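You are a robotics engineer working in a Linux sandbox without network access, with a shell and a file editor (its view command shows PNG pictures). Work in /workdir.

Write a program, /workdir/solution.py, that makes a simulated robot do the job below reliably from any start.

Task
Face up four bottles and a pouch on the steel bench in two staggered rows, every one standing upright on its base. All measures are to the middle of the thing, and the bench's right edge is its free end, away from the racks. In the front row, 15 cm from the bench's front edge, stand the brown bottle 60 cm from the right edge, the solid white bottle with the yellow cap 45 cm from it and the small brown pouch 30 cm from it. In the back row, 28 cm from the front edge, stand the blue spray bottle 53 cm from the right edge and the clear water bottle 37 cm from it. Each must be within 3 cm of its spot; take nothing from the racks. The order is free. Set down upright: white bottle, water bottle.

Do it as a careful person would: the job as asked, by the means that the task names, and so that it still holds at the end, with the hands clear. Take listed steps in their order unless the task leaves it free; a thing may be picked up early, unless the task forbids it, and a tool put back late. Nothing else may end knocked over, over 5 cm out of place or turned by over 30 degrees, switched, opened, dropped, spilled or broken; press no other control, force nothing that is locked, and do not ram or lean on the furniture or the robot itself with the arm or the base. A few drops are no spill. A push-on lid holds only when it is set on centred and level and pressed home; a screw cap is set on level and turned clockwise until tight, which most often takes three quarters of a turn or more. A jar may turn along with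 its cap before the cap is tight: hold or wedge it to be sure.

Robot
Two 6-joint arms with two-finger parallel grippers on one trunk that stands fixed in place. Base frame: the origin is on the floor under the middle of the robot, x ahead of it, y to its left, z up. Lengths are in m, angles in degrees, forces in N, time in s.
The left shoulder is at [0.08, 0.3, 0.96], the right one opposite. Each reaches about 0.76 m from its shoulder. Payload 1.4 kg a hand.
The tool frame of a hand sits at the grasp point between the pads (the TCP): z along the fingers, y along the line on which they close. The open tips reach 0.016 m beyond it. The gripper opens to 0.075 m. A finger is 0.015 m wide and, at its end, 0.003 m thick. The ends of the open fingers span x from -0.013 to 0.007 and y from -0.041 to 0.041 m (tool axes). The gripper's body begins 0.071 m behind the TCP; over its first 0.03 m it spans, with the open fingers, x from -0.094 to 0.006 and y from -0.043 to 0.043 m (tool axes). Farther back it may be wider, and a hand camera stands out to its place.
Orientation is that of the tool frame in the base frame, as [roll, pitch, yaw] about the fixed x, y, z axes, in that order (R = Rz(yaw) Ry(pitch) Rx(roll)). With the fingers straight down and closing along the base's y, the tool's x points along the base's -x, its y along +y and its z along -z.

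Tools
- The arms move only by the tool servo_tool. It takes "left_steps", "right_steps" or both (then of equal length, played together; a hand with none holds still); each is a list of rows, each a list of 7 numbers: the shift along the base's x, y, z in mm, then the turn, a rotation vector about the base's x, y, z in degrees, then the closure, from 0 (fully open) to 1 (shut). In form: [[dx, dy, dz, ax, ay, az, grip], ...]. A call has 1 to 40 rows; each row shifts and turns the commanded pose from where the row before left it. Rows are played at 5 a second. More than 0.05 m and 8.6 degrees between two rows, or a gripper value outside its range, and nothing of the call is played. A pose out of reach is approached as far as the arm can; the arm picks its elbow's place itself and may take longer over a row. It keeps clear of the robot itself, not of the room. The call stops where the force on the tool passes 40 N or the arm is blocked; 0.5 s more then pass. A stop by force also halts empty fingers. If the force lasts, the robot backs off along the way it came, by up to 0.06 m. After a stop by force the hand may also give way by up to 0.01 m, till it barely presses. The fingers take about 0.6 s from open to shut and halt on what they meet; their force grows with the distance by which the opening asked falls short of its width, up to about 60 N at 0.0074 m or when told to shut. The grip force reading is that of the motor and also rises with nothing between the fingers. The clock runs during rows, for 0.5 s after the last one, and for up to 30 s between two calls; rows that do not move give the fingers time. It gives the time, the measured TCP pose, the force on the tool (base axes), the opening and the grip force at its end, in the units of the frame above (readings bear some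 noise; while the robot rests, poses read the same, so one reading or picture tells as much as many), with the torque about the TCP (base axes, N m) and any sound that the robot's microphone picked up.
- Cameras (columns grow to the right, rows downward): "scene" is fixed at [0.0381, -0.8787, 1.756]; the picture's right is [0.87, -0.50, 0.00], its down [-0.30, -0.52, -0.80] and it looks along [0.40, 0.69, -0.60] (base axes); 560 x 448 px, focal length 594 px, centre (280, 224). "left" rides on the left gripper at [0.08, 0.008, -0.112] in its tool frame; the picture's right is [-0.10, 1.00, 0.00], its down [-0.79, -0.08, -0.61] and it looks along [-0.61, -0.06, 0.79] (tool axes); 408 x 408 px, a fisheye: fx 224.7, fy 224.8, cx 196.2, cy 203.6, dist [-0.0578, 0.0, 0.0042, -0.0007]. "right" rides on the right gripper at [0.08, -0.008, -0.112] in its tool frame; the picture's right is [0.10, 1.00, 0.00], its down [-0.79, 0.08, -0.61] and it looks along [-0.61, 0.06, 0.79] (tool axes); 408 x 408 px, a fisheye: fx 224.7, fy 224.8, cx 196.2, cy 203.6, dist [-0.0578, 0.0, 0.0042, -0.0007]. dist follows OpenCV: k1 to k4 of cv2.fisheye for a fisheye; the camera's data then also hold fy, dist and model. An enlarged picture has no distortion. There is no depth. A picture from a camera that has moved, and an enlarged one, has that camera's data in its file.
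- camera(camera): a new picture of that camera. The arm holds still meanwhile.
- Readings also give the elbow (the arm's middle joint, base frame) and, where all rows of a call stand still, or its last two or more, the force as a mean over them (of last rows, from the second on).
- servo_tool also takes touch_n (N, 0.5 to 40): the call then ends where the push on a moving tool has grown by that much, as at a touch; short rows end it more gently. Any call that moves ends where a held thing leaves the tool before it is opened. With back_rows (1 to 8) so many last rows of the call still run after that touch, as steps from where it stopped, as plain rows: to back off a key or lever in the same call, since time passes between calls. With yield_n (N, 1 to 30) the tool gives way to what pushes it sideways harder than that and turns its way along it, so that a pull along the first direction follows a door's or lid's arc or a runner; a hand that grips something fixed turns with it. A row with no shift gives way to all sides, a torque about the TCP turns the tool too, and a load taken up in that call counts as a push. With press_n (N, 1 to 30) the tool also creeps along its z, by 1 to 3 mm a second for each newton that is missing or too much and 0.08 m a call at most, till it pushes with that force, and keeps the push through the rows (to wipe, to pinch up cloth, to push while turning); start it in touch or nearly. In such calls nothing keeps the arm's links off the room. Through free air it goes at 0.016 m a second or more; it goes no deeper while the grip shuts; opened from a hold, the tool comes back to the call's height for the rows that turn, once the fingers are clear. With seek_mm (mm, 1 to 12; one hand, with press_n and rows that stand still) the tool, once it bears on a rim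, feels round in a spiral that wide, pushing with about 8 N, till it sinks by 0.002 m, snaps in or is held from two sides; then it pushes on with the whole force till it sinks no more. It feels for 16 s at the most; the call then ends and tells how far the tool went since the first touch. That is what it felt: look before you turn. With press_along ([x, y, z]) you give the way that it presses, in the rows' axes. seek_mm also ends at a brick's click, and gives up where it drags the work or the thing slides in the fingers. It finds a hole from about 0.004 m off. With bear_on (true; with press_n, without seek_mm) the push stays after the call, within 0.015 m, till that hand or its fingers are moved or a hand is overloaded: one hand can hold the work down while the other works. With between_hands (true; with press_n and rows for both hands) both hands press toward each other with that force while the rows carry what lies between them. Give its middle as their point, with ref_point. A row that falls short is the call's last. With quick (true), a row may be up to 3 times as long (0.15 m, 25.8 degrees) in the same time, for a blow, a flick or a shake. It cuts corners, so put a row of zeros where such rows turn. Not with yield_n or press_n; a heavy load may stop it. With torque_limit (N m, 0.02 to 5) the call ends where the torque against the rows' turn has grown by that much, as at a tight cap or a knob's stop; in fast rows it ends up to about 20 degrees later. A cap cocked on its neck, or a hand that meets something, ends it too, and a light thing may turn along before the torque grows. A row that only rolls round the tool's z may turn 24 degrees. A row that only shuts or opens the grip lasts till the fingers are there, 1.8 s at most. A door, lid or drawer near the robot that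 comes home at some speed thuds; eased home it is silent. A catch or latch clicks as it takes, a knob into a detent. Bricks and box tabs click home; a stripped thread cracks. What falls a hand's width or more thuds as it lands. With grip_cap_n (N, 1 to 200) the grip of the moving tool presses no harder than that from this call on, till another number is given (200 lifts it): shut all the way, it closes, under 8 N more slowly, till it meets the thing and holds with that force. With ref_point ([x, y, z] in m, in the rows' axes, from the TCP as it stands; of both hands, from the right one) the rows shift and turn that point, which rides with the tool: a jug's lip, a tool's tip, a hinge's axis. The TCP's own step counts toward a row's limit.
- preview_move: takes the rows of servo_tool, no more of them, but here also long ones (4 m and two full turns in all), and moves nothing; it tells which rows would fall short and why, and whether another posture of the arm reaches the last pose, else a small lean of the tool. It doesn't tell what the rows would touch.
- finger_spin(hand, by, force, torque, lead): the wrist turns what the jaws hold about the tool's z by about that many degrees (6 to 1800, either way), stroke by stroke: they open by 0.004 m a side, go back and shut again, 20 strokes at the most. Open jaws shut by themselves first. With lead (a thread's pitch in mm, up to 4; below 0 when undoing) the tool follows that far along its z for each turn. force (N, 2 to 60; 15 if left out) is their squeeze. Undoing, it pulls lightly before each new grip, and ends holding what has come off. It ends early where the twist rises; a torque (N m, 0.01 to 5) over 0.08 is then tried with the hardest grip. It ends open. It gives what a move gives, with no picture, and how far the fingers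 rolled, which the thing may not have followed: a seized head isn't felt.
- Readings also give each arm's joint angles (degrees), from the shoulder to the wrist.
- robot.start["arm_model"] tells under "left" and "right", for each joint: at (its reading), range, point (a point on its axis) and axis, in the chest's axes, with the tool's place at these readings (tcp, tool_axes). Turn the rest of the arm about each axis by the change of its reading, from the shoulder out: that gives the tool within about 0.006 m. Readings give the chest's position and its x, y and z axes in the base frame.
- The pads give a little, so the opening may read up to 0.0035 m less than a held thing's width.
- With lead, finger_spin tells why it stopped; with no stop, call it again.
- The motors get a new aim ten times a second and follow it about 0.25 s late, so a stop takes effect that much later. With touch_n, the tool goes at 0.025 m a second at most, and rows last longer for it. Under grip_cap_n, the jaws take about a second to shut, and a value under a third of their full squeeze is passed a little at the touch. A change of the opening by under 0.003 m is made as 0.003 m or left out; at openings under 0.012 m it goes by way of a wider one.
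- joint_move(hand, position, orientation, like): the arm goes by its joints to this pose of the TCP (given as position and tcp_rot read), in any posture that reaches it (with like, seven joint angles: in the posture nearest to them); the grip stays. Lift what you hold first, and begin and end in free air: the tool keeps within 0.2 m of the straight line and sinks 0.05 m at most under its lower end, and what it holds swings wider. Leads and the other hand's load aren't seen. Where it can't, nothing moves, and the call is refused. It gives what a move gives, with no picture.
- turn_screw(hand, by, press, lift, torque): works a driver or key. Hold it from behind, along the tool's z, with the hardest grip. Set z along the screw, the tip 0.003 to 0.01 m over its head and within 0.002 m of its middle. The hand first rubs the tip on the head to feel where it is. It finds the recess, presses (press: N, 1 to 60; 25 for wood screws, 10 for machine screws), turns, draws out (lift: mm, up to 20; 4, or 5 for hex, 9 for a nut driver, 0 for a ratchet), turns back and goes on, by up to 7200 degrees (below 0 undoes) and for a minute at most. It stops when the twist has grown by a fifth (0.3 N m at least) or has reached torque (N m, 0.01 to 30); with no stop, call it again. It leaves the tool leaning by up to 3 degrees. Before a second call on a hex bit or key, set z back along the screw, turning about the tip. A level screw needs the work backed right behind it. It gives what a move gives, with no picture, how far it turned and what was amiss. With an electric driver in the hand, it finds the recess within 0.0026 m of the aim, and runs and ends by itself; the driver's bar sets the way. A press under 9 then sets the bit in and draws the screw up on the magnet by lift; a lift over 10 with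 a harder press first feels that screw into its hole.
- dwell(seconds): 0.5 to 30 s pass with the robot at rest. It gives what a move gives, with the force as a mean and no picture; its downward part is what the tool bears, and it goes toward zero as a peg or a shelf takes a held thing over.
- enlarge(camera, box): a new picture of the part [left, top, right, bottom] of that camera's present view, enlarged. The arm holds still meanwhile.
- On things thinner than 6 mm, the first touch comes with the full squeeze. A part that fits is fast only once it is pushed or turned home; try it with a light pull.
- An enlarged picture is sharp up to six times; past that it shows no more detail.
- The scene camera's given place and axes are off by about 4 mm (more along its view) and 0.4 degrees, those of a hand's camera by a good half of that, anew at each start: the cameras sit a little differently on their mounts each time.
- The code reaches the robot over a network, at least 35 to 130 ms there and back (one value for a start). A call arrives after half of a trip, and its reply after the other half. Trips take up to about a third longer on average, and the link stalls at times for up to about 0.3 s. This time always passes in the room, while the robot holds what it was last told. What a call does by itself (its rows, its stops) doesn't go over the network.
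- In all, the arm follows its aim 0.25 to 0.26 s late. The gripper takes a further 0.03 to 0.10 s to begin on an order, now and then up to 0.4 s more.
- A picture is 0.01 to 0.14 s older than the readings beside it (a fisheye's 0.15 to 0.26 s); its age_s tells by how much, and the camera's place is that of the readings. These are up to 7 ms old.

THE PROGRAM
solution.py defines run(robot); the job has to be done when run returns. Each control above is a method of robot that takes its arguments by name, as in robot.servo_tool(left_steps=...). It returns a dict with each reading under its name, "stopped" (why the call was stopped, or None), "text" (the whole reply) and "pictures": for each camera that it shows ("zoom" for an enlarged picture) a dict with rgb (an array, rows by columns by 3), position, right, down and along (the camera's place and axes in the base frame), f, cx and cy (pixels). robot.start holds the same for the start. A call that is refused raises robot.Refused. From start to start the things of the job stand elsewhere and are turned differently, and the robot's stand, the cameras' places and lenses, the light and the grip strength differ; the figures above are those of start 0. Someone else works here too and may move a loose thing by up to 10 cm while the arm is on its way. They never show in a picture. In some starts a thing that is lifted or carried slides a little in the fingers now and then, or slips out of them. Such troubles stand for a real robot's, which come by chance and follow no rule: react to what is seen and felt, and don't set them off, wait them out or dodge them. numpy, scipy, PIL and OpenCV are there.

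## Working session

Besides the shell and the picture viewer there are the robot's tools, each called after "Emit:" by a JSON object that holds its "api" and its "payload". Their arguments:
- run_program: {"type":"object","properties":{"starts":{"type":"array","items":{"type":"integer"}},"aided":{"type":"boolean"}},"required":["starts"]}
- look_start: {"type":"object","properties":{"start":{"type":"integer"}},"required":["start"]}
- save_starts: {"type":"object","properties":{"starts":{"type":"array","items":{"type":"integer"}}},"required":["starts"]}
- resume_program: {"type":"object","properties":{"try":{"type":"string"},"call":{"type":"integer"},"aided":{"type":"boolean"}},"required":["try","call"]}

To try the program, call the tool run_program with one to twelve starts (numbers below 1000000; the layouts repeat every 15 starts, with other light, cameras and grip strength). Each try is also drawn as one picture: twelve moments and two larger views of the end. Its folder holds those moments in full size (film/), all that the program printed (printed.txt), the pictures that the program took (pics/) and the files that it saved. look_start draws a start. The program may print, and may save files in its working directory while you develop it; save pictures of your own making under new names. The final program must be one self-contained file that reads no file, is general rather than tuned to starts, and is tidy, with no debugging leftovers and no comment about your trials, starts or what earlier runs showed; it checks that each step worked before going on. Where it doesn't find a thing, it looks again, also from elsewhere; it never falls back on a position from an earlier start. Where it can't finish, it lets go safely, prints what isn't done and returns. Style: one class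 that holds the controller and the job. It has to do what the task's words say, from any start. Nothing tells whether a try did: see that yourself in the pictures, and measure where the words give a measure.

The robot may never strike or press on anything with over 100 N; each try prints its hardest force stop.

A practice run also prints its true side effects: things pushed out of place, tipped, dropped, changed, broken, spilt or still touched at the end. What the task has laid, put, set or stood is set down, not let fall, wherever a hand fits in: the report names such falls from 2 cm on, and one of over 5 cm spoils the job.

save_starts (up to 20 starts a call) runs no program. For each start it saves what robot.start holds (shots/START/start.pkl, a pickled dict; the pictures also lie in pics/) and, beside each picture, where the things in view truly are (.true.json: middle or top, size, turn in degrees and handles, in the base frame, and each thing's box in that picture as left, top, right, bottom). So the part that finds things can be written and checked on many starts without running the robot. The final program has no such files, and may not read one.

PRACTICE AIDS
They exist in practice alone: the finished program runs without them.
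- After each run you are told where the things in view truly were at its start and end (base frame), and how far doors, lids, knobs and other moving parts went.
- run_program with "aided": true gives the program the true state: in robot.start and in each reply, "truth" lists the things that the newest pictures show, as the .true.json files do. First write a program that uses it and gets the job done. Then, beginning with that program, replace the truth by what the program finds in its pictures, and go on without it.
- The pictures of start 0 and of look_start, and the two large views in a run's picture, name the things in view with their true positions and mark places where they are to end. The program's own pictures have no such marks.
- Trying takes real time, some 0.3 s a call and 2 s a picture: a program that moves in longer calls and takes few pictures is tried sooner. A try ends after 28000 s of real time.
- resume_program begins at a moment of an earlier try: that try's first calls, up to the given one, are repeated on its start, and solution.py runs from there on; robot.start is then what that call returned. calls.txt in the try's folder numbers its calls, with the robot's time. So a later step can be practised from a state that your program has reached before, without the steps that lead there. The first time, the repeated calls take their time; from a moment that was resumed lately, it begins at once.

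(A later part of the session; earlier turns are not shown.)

```bash
cd /workdir && for s in 1 4; do echo == $s; grep -v -E "carry" runs/013_start$s/log.txt | sed -e 's/ bottle//; s/  */ /g; s/the commanded pose is now the measured one//; s/tcp-thing [^]]*]//' | cut -c1-190; done; python3 -c "
import pickle
L=pickle.load(open('runs/013_start0/log.pkl','rb'))
print(len(L))"; ls runs/013_start0/film
```

```text
== 1
 3.5 r 36 plan [('white', [0.15, 0.45]), ('brown', [0.15, 0.6]), ('pouch', [0.12, 0.1]), ('water', [0.28, 0.37]), ('pouch', [0.15, 0.3]), ('spray', [0.28, 0.53])]
 24.3 r 58 grasp white right [ 0.639 -0.17 1.088 10. 16. ] True gap 0.0286 err [-0. 1. -0.]  pushed [0. 0. 1.] 0
 28.7 r 69 air err [2. 4. 0.] height 25 0
 38.3 r 85 moved white True off [ 3. -0.] 0 -91.0
 46.7 r 99 grasp brown left [ 0.639 -0.03 1.077 -20. 16. ] True gap 0.0294 err [ 2. 1. -2.]  pushed [ 0. -2. 1.] 1
 51.1 r 119 air err [ 2. -2. -5.] height 26 1
 59.4 r 133 moved brown True off [-6. -5.] 0 -90.0
 66.1 r 145 grasp pouch right [ 0.499 -0.333 1.095 0. 24. ] True gap 0.0016 err [1. 1. 0.]  pushed [-5. 0. 0.] None
 69.2 r 153 air err [ 6. -4. 10.] height 32 None
 78.0 r 173 moved pouch True off [ 1. -0.] None None
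 85.8 r 185 grasp water right [ 0.637 -0.324 1.107 0. 16. ] True gap 0.0302 err [-1. 0. 2.]  pushed [ 0. -2. 1.] 1
 89.9 r 195 air err [ 4. -0. -1.] height 23 1
 99.5 r 210 moved water True off [ 7. -3.] 0 178.0
106.4 r 222 grasp pouch right [ 0.431 -0.425 1.095 0. 24. ] True gap 0.0016 err [ 2. -1. 1.]  pushed [ 0. -1. 0.] None
110.8 r 232 air err [-2. -1. 2.] height 17 None
115.3 r 243 right hand out of reach, approached as far as the arm can: row 1 (row 1: the arm can't take that pose from this posture; short by 0.0 m and 3.0 degrees)
119.5 r 251 moved pouch True off [19. -3.] None None
119.5 r 253 plan [('pouch', [0.15, 0.3]), ('spray', [0.28, 0.53])]
126.3 r 265 grasp pouch right [ 0.479 -0.228 1.095 0. 24. ] True gap 0.0019 err [ 3. 1. -2.]  pushed [1. 1. 0.] None
128.4 r 271 air err [-2. 2. -4.] height 19 None
133.1 r 284 right hand out of reach, approached as far as the arm can: row 1 (row 1: the arm can't take that pose from this posture; short by 0.0 m and 3.0 degrees)
137.1 r 290 moved pouch True off [-10. -4.] None None
145.3 r 300 grasp spray left [ 0.608 0.126 1.123 -10. 16. ] True gap 0.0232 err [1. 1. 1.]  pushed [ 2. -3. 1.] 0
149.7 r 306 air err [-2. 6. -2.] height 22 2
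159.3 r 317 moved spray True off [-1. -2.] 0 -54.0
159.3 r 319 plan []
== 4
 4.0 r 35 plan [('brown', [0.12, 0.38]), ('spray', [0.28, 0.53]), ('pouch', [0.12, 0.1]), ('brown', [0.15, 0.6]), ('white', [0.15, 0.45]), ('water', [0.28, 0.37]), ('pouch', [0.15, 0.3])]
 24.2 r 56 grasp brown left [ 0.705 0.02 1.077 -20. 0. ] True gap 0.0288 err [1. 1. 0.]  pushed [0. 0. 0.] 0
 29.4 r 64 air err [ 3. -1. -7.] height 16 2
 39.1 r 150 moved brown True off [ 0. -1.] 0 -90.0
 47.2 r 226 grasp spray left [0.678 0.19 1.123 0. 0. ] True gap 0.0232 err [ 1. -1. -2.]  pushed [0. 0. 0.] 0
 50.6 r 251 air err [-3. 2. -3.] height 23 3
 60.1 r 337 moved spray True off [-4. 16.] 0 -1.0
 60.1 r 346 plan [('spray', [0.28, 0.53]), ('brown', [0.15, 0.6]), ('white', [0.15, 0.45]), ('pouch', [0.12, 0.1]), ('water', [0.28, 0.37]), ('pouch', [0.15, 0.3])]
 70.8 r 436 grasp spray left [ 0.636 0.071 1.123 -1. 0. ] True gap 0.0231 err [ 2. -0. -1.]  pushed [0. 0. 0.] 0
 73.0 r 457 air err [-2. 3. 3.] height 30 3
 82.4 r 532 moved spray True off [-4. 16.] 0 -2.0
 82.4 r 536 plan [('brown', [0.15, 0.6]), ('white', [0.15, 0.45]), ('pouch', [0.12, 0.1]), ('water', [0.28, 0.37]), ('pouch', [0.15, 0.3])]
 93.0 r 631 grasp brown left [ 0.48 -0.091 1.077 -40. 8. ] True gap 0.0287 err [2. 0. 1.]  pushed [-2. -3. 1.] 2
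 97.6 r 656 air err [ 3. -0. -2.] height 25 3
106.5 r 669 moved brown True off [-4. 6.] 0 -90.0
114.9 r 678 grasp white right [ 0.705 -0.12 1.088 10. 8. ] True gap 0.0286 err [-0. 1. 1.]  pushed [ 0. -1. 1.] 0
119.7 r 687 air err [ 0. 3. -9.] height 16 2
128.9 r 698 moved white True off [-1. -1.] 0 -89.0
136.2 r 708 grasp pouch right [ 0.551 -0.282 1.095 0. 24. ] True gap 0.0017 err [1. 0. 2.]  pushed [-4. 0. 0.] None
139.4 r 715 air err [ 5. -2. 12.] height 35 None
148.4 r 732 moved pouch True off [-4. -7.] None None
156.7 r 745 grasp water right [ 0.68 -0.293 1.107 0. 16. ] True gap 0.03 err [1. 1. 1.]  pushed [0. 0. 1.] 0
161.0 r 755 air err [ 2. -0. -4.] height 19 1
171.1 r 768 moved water True off [ 7. -3.] 0 -81.0
178.0 r 779 grasp pouch right [ 0.476 -0.382 1.095 0. 24. ] True gap 0.0017 err [ 2. -2. 1.]  pushed [ 0. -2. 0.] None
182.6 r 791 air err [-1. 2. 7.] height 26 None
192.0 r 809 moved pouch True off [15. -4.] None None
192.0 r 811 plan [('pouch', [0.15, 0.3])]
199.5 r 824 grasp pouch right [ 0.525 -0.179 1.095 0. 24. ] True gap 0.0017 err [ 2. -1. 2.]  pushed [-2. -1. 0.] None
201.7 r 829 air err [7. 3. 6.] height 26 None
211.0 r 846 moved pouch True off [ 7. -2.] None None
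211.0 r 848 plan []
53
00_0s.png
01_26s.png
02_39s.png
03_61s.png
04_80s.png
05_95s.png
06_114s.png
07_132s.png
08_152s.png
09_178s.png
10_200s.png
11_221s.png
```

View /workdir/runs/013_start8/film.png

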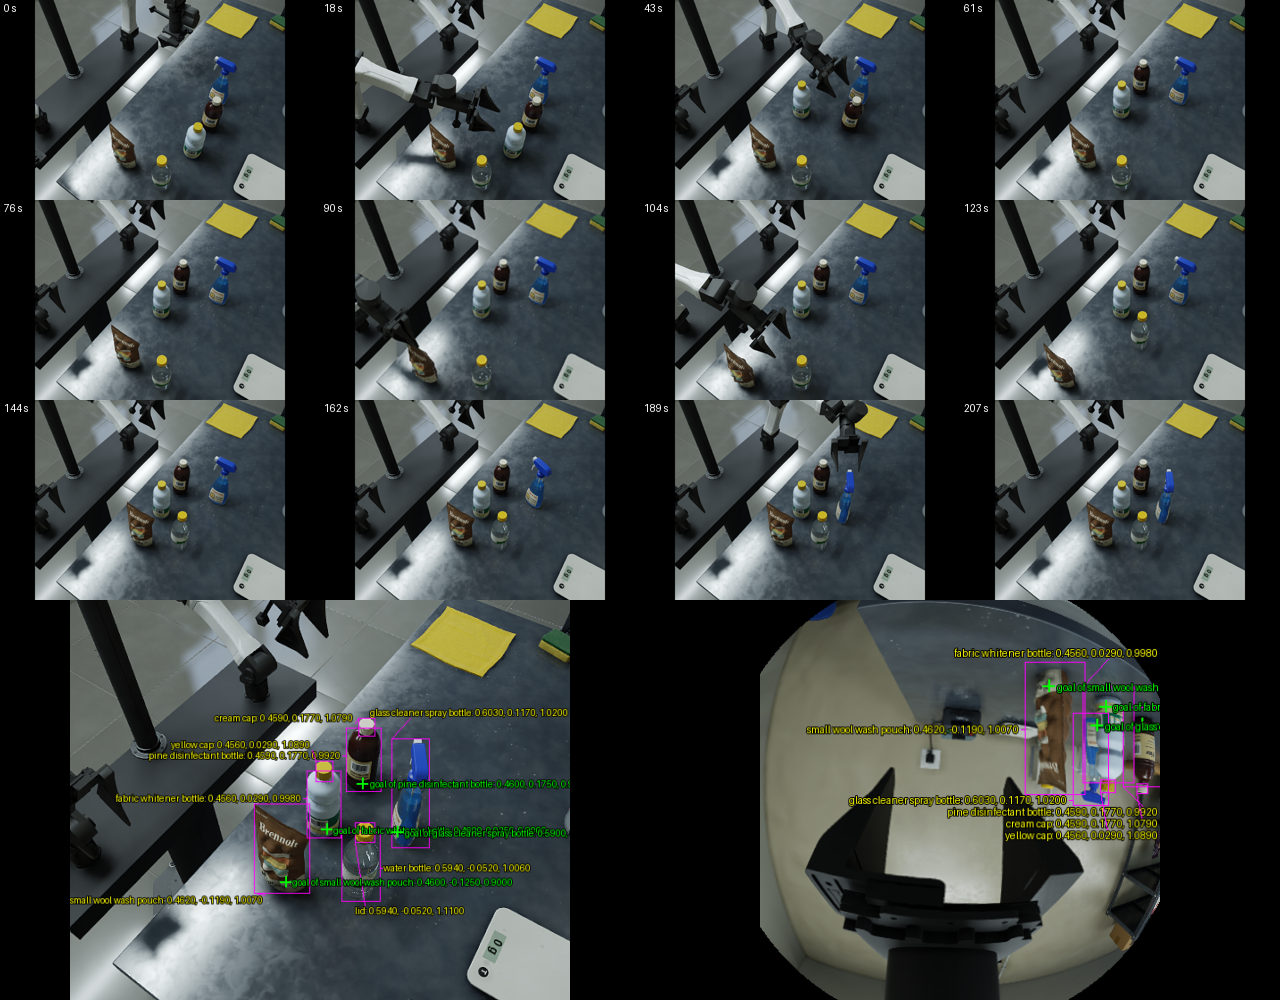

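```bash
cd /workdir && ls -la . src && cat build.sh && cat src/head.py src/init.py
```

```text
.:
total 172
drwxr-xr-x  7 agent agent  4096 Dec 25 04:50 .
drwxr-xr-x 22 root  root   4096 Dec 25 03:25 ..
-rw-r--r--  1 agent agent  3402 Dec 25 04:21 base.py
-rwxr-xr-x  1 agent agent   281 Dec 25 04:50 build.sh
-rw-r--r--  1 agent agent  1444 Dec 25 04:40 ds.py
-rw-r--r--  1 agent agent  1403 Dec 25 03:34 e1.py
-rw-r--r--  1 agent agent  1692 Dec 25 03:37 e2.py
-rw-r--r--  1 agent agent  2053 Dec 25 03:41 e3.py
-rw-r--r--  1 agent agent  2027 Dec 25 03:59 e4.py
-rw-r--r--  1 agent agent  3304 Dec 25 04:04 e5.py
-rw-r--r--  1 agent agent  2420 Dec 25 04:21 e6.py
-rw-r--r--  1 agent agent  2734 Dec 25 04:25 e7.py
-rw-r--r--  1 agent agent   945 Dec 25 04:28 e8.py
-rw-r--r--  1 agent agent  2495 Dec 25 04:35 e9.py
-rw-r--r--  1 agent agent  1854 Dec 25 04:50 fake.py
-rw-r--r--  1 agent agent 25392 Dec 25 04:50 final.py
-rw-r--r--  1 agent agent   872 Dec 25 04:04 k1.py
-rw-r--r--  1 agent agent   591 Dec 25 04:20 k2.py
-rw-r--r--  1 agent agent   971 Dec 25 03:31 kin.py
-rw-r--r--  1 agent agent   620 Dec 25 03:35 mont.py
-rw-r--r--  1 agent agent  1425 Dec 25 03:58 park.py
drwxr-xr-x  2 agent agent  4096 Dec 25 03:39 pics
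-rw-r--r--  1 agent agent   929 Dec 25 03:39 rect.py
drwxr-xr-x 30 agent agent  4096 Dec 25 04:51 runs
drwxr-xr-x 22 agent agent  4096 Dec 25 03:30 shots
-rw-r--r--  1 agent agent 29252 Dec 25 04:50 solution.py
drwxr-xr-x  2 agent agent  4096 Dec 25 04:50 src
drwxr-xr-x  3 agent agent  4096 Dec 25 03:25 start0
-rw-r--r--  1 agent agent   627 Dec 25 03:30 tab.py
-rw-r--r--  1 agent agent  1761 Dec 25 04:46 tplan.py

src:
total 48
drwxr-xr-x 2 agent agent  4096 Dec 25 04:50 .
drwxr-xr-x 7 agent agent  4096 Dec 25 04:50 ..
-rw-r--r-- 1 agent agent  3860 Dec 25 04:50 dev.py
-rw-r--r-- 1 agent agent  3935 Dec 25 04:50 head.py
-rw-r--r-- 1 agent agent   635 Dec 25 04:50 init.py
-rw-r--r-- 1 agent agent  2768 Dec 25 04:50 job.py
-rw-r--r-- 1 agent agent  5216 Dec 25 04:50 move.py
-rw-r--r-- 1 agent agent 12838 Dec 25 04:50 plan.py
-rw-r--r-- 1 agent agent     0 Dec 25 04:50 see.py
#!/bin/bash
cd /workdir; touch src/see.py
cat src/head.py src/init.py src/plan.py src/move.py src/see.py src/job.py > final.py
if [ -n "$1" ]; then cat final.py src/$1.py > solution.py; else cp final.py solution.py; fi
python3 -c "import ast;ast.parse(open('solution.py').read())"
"""Faces up four bottles and a pouch in two staggered rows on the steel bench.

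The things and the bench's corner are found by matching coloured shape models to the
pictures. Each thing is taken by its top, carried just clear of the bench and set down;
after every move the robot looks again and plans anew.

A pose is [x, y, z, yaw, pitch] of the TCP, with the pitch in degrees below the level.
A place is [x, y, yaw] of a thing that stands on the bench.
"""
import heapq
import itertools
from collections import namedtuple

import cv2
import numpy as np
from scipy.ndimage import distance_transform_edt
from scipy.spatial.transform import Rotation

# spot: from the bench's front edge and from its right edge. weight: N.
# hold: height of the grasp. gap: finger openings that go with a good hold.
# profile: rows of (height, half length, half thickness, shift along the length, colour
# from this row up to the next).
Thing = namedtuple('Thing', 'spot weight hold gap pitches profile')
THINGS = {
    'brown bottle': Thing((.15, .60), 5.3, .177, (.021, .036), (0, 8, 16, 24), (
        (0, .033, .033, 0, 'dark'), (.036, .034, .034, 0, 'label'),
        (.103, .034, .034, 0, 'dark'), (.130, .0335, .0335, 0, 'dark'),
        (.147, .027, .027, 0, 'dark'), (.161, .013, .013, 0, 'dark'),
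        (.169, .015, .015, 0, 'cap'), (.188, .015, .015, 0, None))),
    'white bottle': Thing((.15, .45), 5.6, .188, (.021, .036), (0, 8, 16, 24), (
        (0, .033, .033, 0, 'white'), (.018, .034, .034, 0, 'label'),
        (.040, .034, .034, 0, 'green'), (.074, .034, .034, 0, 'white'),
        (.100, .032, .032, 0, 'white'), (.114, .0275, .0275, 0, 'white'),
        (.128, .032, .032, 0, 'white'), (.155, .031, .031, 0, 'white'),
        (.177, .015, .015, 0, 'yellow'), (.200, .015, .015, 0, None))),
    'water bottle': Thing((.28, .37), 4.6, .207, (.021, .038), (0, 8, 16, 24), (
        (0, .032, .032, 0, 'clear'), (.058, .032, .032, 0, 'paper'),
        (.110, .032, .032, 0, 'clear'), (.135, .031, .031, 0, 'clear'),
        (.190, .0125, .0125, 0, 'clear'), (.196, .0155, .0155, 0, 'yellow'),
        (.216, .0155, .0155, 0, None))),
    'spray bottle': Thing((.28, .53), 5.0, .223, (.016, .031), (0, 8, 16, 24), (
        (0, .040, .025, .005, 'blue'), (.045, .042, .026, .005, 'blue'),
        (.090, .034, .022, .005, 'blue'), (.135, .024, .018, .005, 'clear'),
        (.177, .016, .016, .005, 'navy'), (.193, .016, .016, .005, 'navy'),
        (.207, .041, .0125, .005, 'navy'), (.241, .036, .0125, 0, None))),
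    'pouch': Thing((.15, .30), 6.2, .195, (0, .02), (24, 32, 40), (
        (0, .048, .024, 0, 'brown'), (.070, .050, .031, 0, 'brown'),
        (.140, .054, .020, 0, 'brown'), (.185, .056, .008, 0, 'brown'),
        (.215, .057, .003, 0, None))),
}
FLAT = ('spray bottle', 'pouch')    # these have to be taken along their length

BENCH_TOP = 0.9
SLAB = 0.028                        # thickness of the bench's top
UP = np.array([0., 0., 1.])
SIDES = {'left': 1, 'right': -1}
UPPER_ARM, FOREARM = 0.264, 0.2522
STIFFNESS = (10, 80, 80)            # N m per radian of the wrist, elbow and shoulder
# Balls (x, y, z, radius, in tool axes) that cover an open finger and the rest of the hand.
FINGER = np.array([[-.003, .041, .008, .009], [-.009, .046, -.016, .014],
                   [-.015, .050, -.048, .020], [-.050, .050, -.048, .020]])
HAND = np.array([[-.017, .022, -.085, .024], [-.017, -.022, -.085, .024],
                 [-.044, 0, -.120, .032], [-.044, 0, -.166, .034],
                 [.005, 0, -.125, .010], [.030, 0, -.125, .010], [.055, 0, -.125, .010],
                 [.090, 0, -.122, .025]])
VOXEL = 0.004
LIFT = 0.028                        # carrying height
STAND_OFF = 0.075                   # from where a thing is looked at and approached
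LEAST_ROOM = 0.008                  # no way with less clearance is taken
BARRED = 100                        # the cost of such a way
MOST_MOVES = 18


class FacingJob:
    """The controller of both arms and the job that they do."""

    def __init__(self, robot):
        self.robot = robot
        self.reading = robot.start
        self.aims = {hand: self.measured(hand) for hand in SIDES}
        self.poses = {hand: np.array([*self.aims[hand][0], 0, 90]) for hand in SIDES}
        self.grips = {hand: 0. for hand in SIDES}
        # How far each hand truly is from where its motors read it.
        self.offsets = {hand: np.zeros(5) for hand in SIDES}
        self.fields = {name: self.distance_field(name) for name in THINGS}
        self.places = {}
        self.corner = None
```

```bash
cd /workdir && cat src/plan.py
```

```text
    # ------------------------------------------------------------------ the arm's model

    @staticmethod
    def heading(yaw):
        yaw = np.radians(yaw)
        return np.stack([np.cos(yaw), np.sin(yaw), 0 * yaw], -1)

    def axes(self, poses):
        """The tool's axes, as columns."""
        ahead, pitch = self.heading(poses[..., 3]), np.radians(poses[..., 4:])
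        return np.stack([-np.sin(pitch) * ahead - np.cos(pitch) * UP, np.cross(UP, ahead),
                         np.cos(pitch) * ahead - np.sin(pitch) * UP], -1)

    def posture(self, hand, poses):
        """The wrist, elbow and shoulder joints, their common axis, and the strain of the
        pose: 0 when it is easy, rising toward the joints' limits, infinite beyond them."""
        def unit(v):
            return v / np.linalg.norm(v, axis=-1, keepdims=True)

        def dot(a, b):
            return np.sum(a * b, -1, keepdims=True)

        axes = self.axes(poses)
        knuckle = poses[..., :3] - axes @ [.044, 0, .1663]
        foot = np.array([.06, .3 * SIDES[hand], .96])
        out = unit((knuckle - foot) * [1, 1, 0])
        hinge = np.cross(UP, out)
        sideways = dot(axes[..., 2], hinge)
        link = unit(axes[..., 2] - sideways * hinge)
        wrist, shoulder = knuckle - .074 * link, foot + .02 * out
        span = np.linalg.norm(wrist - shoulder, axis=-1, keepdims=True)
        chord = (wrist - shoulder) / span
        along = (span ** 2 + UPPER_ARM ** 2 - FOREARM ** 2) / (2 * span)
        rise = np.sqrt(np.maximum(UPPER_ARM ** 2 - along ** 2, 0))
        elbow = shoulder + along * chord + rise * np.cross(chord, hinge)
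        fore = wrist - elbow
        bend = np.degrees(np.arctan2(dot(np.cross(fore, link), hinge), dot(fore, link))) - 13.8
        near = np.concatenate([(span - .49) / .023, (.24 - span) / .06, (abs(bend) - 65) / 17,
                               (abs(sideways) - .6) / .3,
                               (.09 - dot(knuckle - foot, out)) / .05], -1).max(-1).clip(0)
        return (wrist, elbow, shoulder), hinge, np.where(near < 1, near ** 2, np.inf)

    def braced(self, hand, pose, load):
        """The position and turn to ask for so that the soft arm sags to the pose under a load."""
        joints, hinge, _ = self.posture(hand, pose)
        position, turn = pose[:3], Rotation.from_matrix(self.axes(pose))
        for joint, stiffness in zip(joints, STIFFNESS):
            lever = np.cross(hinge, UP) @ (pose[:3] - joint)
            back = Rotation.from_rotvec(-hinge * load * lever / stiffness)
            position, turn = joint + back.apply(position - joint), back * turn
        return position, turn

    def balls(self, hand, poses, shut=False):
        """Centres and radii of balls that cover the hand and the forearm."""
        finger = FINGER - [0, .022 * shut, 0, 0]
        local = np.concatenate([finger, finger * [1, -1, 1, 1], HAND])
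        centres = poses[..., None, :3] + local[:, :3] @ np.swapaxes(self.axes(poses), -1, -2)
        (wrist, elbow, _), _, _ = self.posture(hand, poses)
        arm = np.stack([wrist + share * (elbow - wrist) for share in (0, .2, .4, .7, 1)], -2)
        return np.concatenate([centres, arm], -2), np.append(local[:, 3], [.038] * 5)

    # ------------------------------------------------------------------ planning

    @staticmethod
    def section(name, heights):
        """Half length, half thickness and shift of a thing at these heights."""
        table = np.array([row[:4] for row in THINGS[name].profile])
        return [np.interp(heights, table[:, 0], table[:, k]) for k in (1, 2, 3)]

    def distance_field(self, name):
        """Distances to a thing on a grid along it, across it and up from the bench."""
        x, y, z = VOXEL * np.mgrid[0:34, 0:28, 0:80]
        length, thickness, shift = self.section(name, z)
        inside = np.hypot((x - length - shift + thickness).clip(0), y) <= thickness
        return VOXEL * distance_transform_edt(~inside | (z > THINGS[name].profile[-1][0]))

    def room(self, balls, name, place):
        """The clearance between a thing and each of several sweeps of balls."""
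        centres, radii = balls
        ahead = self.heading(place[2])
        frame = np.array([ahead, np.cross(UP, ahead), UP], np.float32) / VOXEL
        cells = abs((centres - np.float32([*place[:2], BENCH_TOP])) @ frame.T) + .5
        field = self.fields[name]
        cells = np.minimum(cells.astype(int), np.array(field.shape) - 1)
        gaps = field[cells[..., 0], cells[..., 1], cells[..., 2]] - radii
        return gaps.reshape(len(gaps), -1).min(1)

    @staticmethod
    def risk(room):
        return ((.04 - room).clip(0) / .018) ** 3 + BARRED * (room < LEAST_ROOM)

    @staticmethod
    def curve(start, middle, end, shares):
        """Poses along the parabola through three poses."""
        t = np.asarray(shares)[:, None]
        start, middle, end = (pose[..., None, :] for pose in (start, middle, end))
        return start + t * (end - start) + 4 * t * (1 - t) * (middle - (start + end) / 2)

    def backed(self, poses, distance):
        """The poses drawn back level from what the fingers point at."""
        poses = np.array(poses)
        poses[..., :3] -= distance * self.heading(poses[..., 3])
        return poses

    def ways(self, name, place, spot):
        """The ways within reach of moving a thing to a spot, for each hand: the poses of
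        pick, mid-carry and set-down, their costs, and the balls that they sweep."""
        thing = THINGS[name]
        yaws = np.arange(-60, 61, 10)
        if name in FLAT:
            yaws = (place[2] + 90) % 180 - 90 + np.array([-10, 0, 10])
        yaw, turn, pitch, bow = np.array(list(itertools.product(
            yaws, np.arange(-45, 46, 15), thing.pitches, (-.04, 0, .04)))).T
        level = np.full(len(yaw), BENCH_TOP + thing.hold)
        pick = np.stack([place[0] + 0 * yaw, place[1] + 0 * yaw, level, yaw, pitch], -1)
        put = np.stack([spot[0] + 0 * yaw, spot[1] + 0 * yaw, level, yaw + turn, pitch], -1)
        middle = (pick + put) / 2
        stride = np.subtract(spot[:2], place[:2])
        length = np.linalg.norm(stride)
        middle[:, :2] += np.outer(bow, [-stride[1], stride[0]]) / max(length, .1)
        keys = np.stack([pick, middle, put], 1)
        carry = self.curve(pick, middle, put, np.linspace(0, 1, 5 + int(length / .03)))
        carry[..., 2] += LIFT
        ends = np.concatenate([self.backed(keys[:, ::2], STAND_OFF * share)
                               for share in (0, .5, 1)], 1)
        askew = (yaw - place[2] + 90) % 180 - 90 if name in FLAT else 0
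        cost = 1 + length + 3 * abs(bow) + (turn / 42) ** 2 + (askew / 20) ** 2
        found = []
        for hand in SIDES:
            strain = self.posture(hand, np.concatenate([carry, ends], 1))[2].max(1)
            able = np.isfinite(strain)
            if able.any():
                low = carry[able] - [0, 0, LIFT / 2, 0, 0]
                sweeps = [self.balls(hand, ends[able]), self.balls(hand, low, True),
                          self.load_balls(name, place, low)]
                sweeps = [(centres.astype(np.float32), radii) for centres, radii in sweeps]
                found.append((hand, keys[able], cost[able] + strain[able], sweeps))
        return found

    def load_balls(self, name, place, carry):
        """Balls that cover a thing that is carried along these poses."""
        heights = np.array([.06, .13, THINGS[name].hold])
        length, thickness, _ = self.section(name, heights)
        ahead = self.heading(place[2] + carry[..., 3] - carry[:, :1, 3])
        centres = [carry[..., :3] + (height - THINGS[name].hold) * UP + side * reach * ahead
                   for height, reach in zip(heights, length - thickness) for side in (-1, 1)]
        return np.stack(centres, -2), np.repeat(thickness, 2)

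    def best_way(self, name, spot, places, cache, hands=SIDES):
        """The cheapest way to move a thing among the others: cost, hand, key poses."""
        move = (name, tuple(places[name]), tuple(spot))
        if move not in cache:
            cache[move] = self.ways(*move)
        best = (BARRED, None, None)
        for hand, keys, costs, sweeps in cache[move]:
            if hand not in hands:
                continue
            for other, place in places.items():
                pair = (move, hand, other, tuple(place))
                if other != name and pair not in cache:
                    cache[pair] = self.risk(np.min([self.room(balls, other, place)
                                                    for balls in sweeps], 0))
                costs = costs + cache.get(pair, 0)
            if costs.min() < best[0]:
                best = (costs.min(), hand, keys[costs.argmin()])
        return best

    def spot(self, name):
        """Where a thing belongs, in the base frame."""
        return self.on_bench(*THINGS[name].spot)

    def on_bench(self, inward, leftward):
        ahead = self.heading(self.corner[2])
        return (self.corner[:2] + np.multiply.outer(inward, ahead[:2])
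                + np.multiply.outer(leftward, np.cross(UP, ahead)[:2]))

    def bench_measures(self, points):
        """Distances from the bench's front edge and right edge."""
        ahead = self.heading(self.corner[2])
        return (points[..., :2] - self.corner[:2]) @ np.array([ahead, np.cross(UP, ahead)])[:, :2].T

    def side_spots(self, name):
        """Spots near a thing, well inside the bench's edges, where it can wait."""
        inward, leftward = np.meshgrid([.12, .33], np.arange(.10, .85, .095))
        spots = self.on_bench(inward.ravel(), leftward.ravel())
        away = np.linalg.norm(spots - self.places[name][:2], axis=1)
        return spots[(away > .05) & (away < .28)]

    def plan(self, open_jobs):
        """The cheapest list of moves (thing, spot) that brings these things to their spots.
        Things may first be put aside, even those that already stand right."""
        names, cache = list(self.places), {}
        stops = {name: [self.places[name]] + [np.append(spot, self.places[name][2]) for spot in
                                              (self.spot(name), *self.side_spots(name))]
                 for name in names}

        def left(state):
            return sum(at != 1 and (at > 1 or name in open_jobs) for name, at in zip(names, state))

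        queue, done = [(0, 0, (0,) * len(names), [], True)], set()
        while queue and len(done) < 1500:
            _, cost, state, moves, priced = heapq.heappop(queue)
            if not priced:
                before, name, to = moves[-1]
                places = {other: stops[other][at] for other, at in zip(names, before)}
                price, hand, _ = self.best_way(name, stops[name][to][:2], places, cache)
                if hand:
                    cost += price
                    heapq.heappush(queue, (cost + 1.5 * left(state), cost, state, moves, True))
            elif not left(state):
                self.debug = (cost, cache, stops, names, moves)
                return [(name, stops[name][to][:2]) for _, name, to in moves]
            elif state not in done:
                done.add(state)
                for k, name in enumerate(names):
                    targets = [1] if state[k] > 1 or (state[k] == 0 and name in open_jobs) else []
                    targets += range(2, len(stops[name])) if state[k] == 0 else []
                    for to in targets:
                        after = state[:k] + (to,) + state[k + 1:]
                        heapq.heappush(queue, (cost + 1.5 + 1.5 * left(after), cost, after,
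                                               moves + [(state, name, to)], False))
        return []

    def route(self, hand, start, end):
        """The best pose for the empty hand to go by between two poses, and its cost."""
        shifts = np.array(list(itertools.product((0, -.05, -.1, -.17), (-.1, -.05, 0, .05, .1),
                                                 (0, .04, .08, .13), (0,), (0,))))
        vias = np.concatenate([start + share * (end - start) + shifts
                               for share in (.05, .35, .65, .95)])
        t = np.linspace(0, 1, 13)[1:, None]
        poses = np.concatenate([start + t * (vias[:, None] - start),
                                vias[:, None] + t * (end - vias[:, None])], 1)
        cost = self.posture(hand, poses[:, 1:-1])[2].max(1)
        cost += 2 * sum(np.linalg.norm((vias - pose)[:, :3], axis=1) for pose in (start, end))
        balls = self.balls(hand, poses)
        for name, place in self.places.items():
            at_ends = self.room(self.balls(hand, np.array([[start, end]])), name, place)
            cost += self.risk(self.room(balls, name, place) + (.02 - at_ends).clip(0))
        return vias[cost.argmin()], cost.min()
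```

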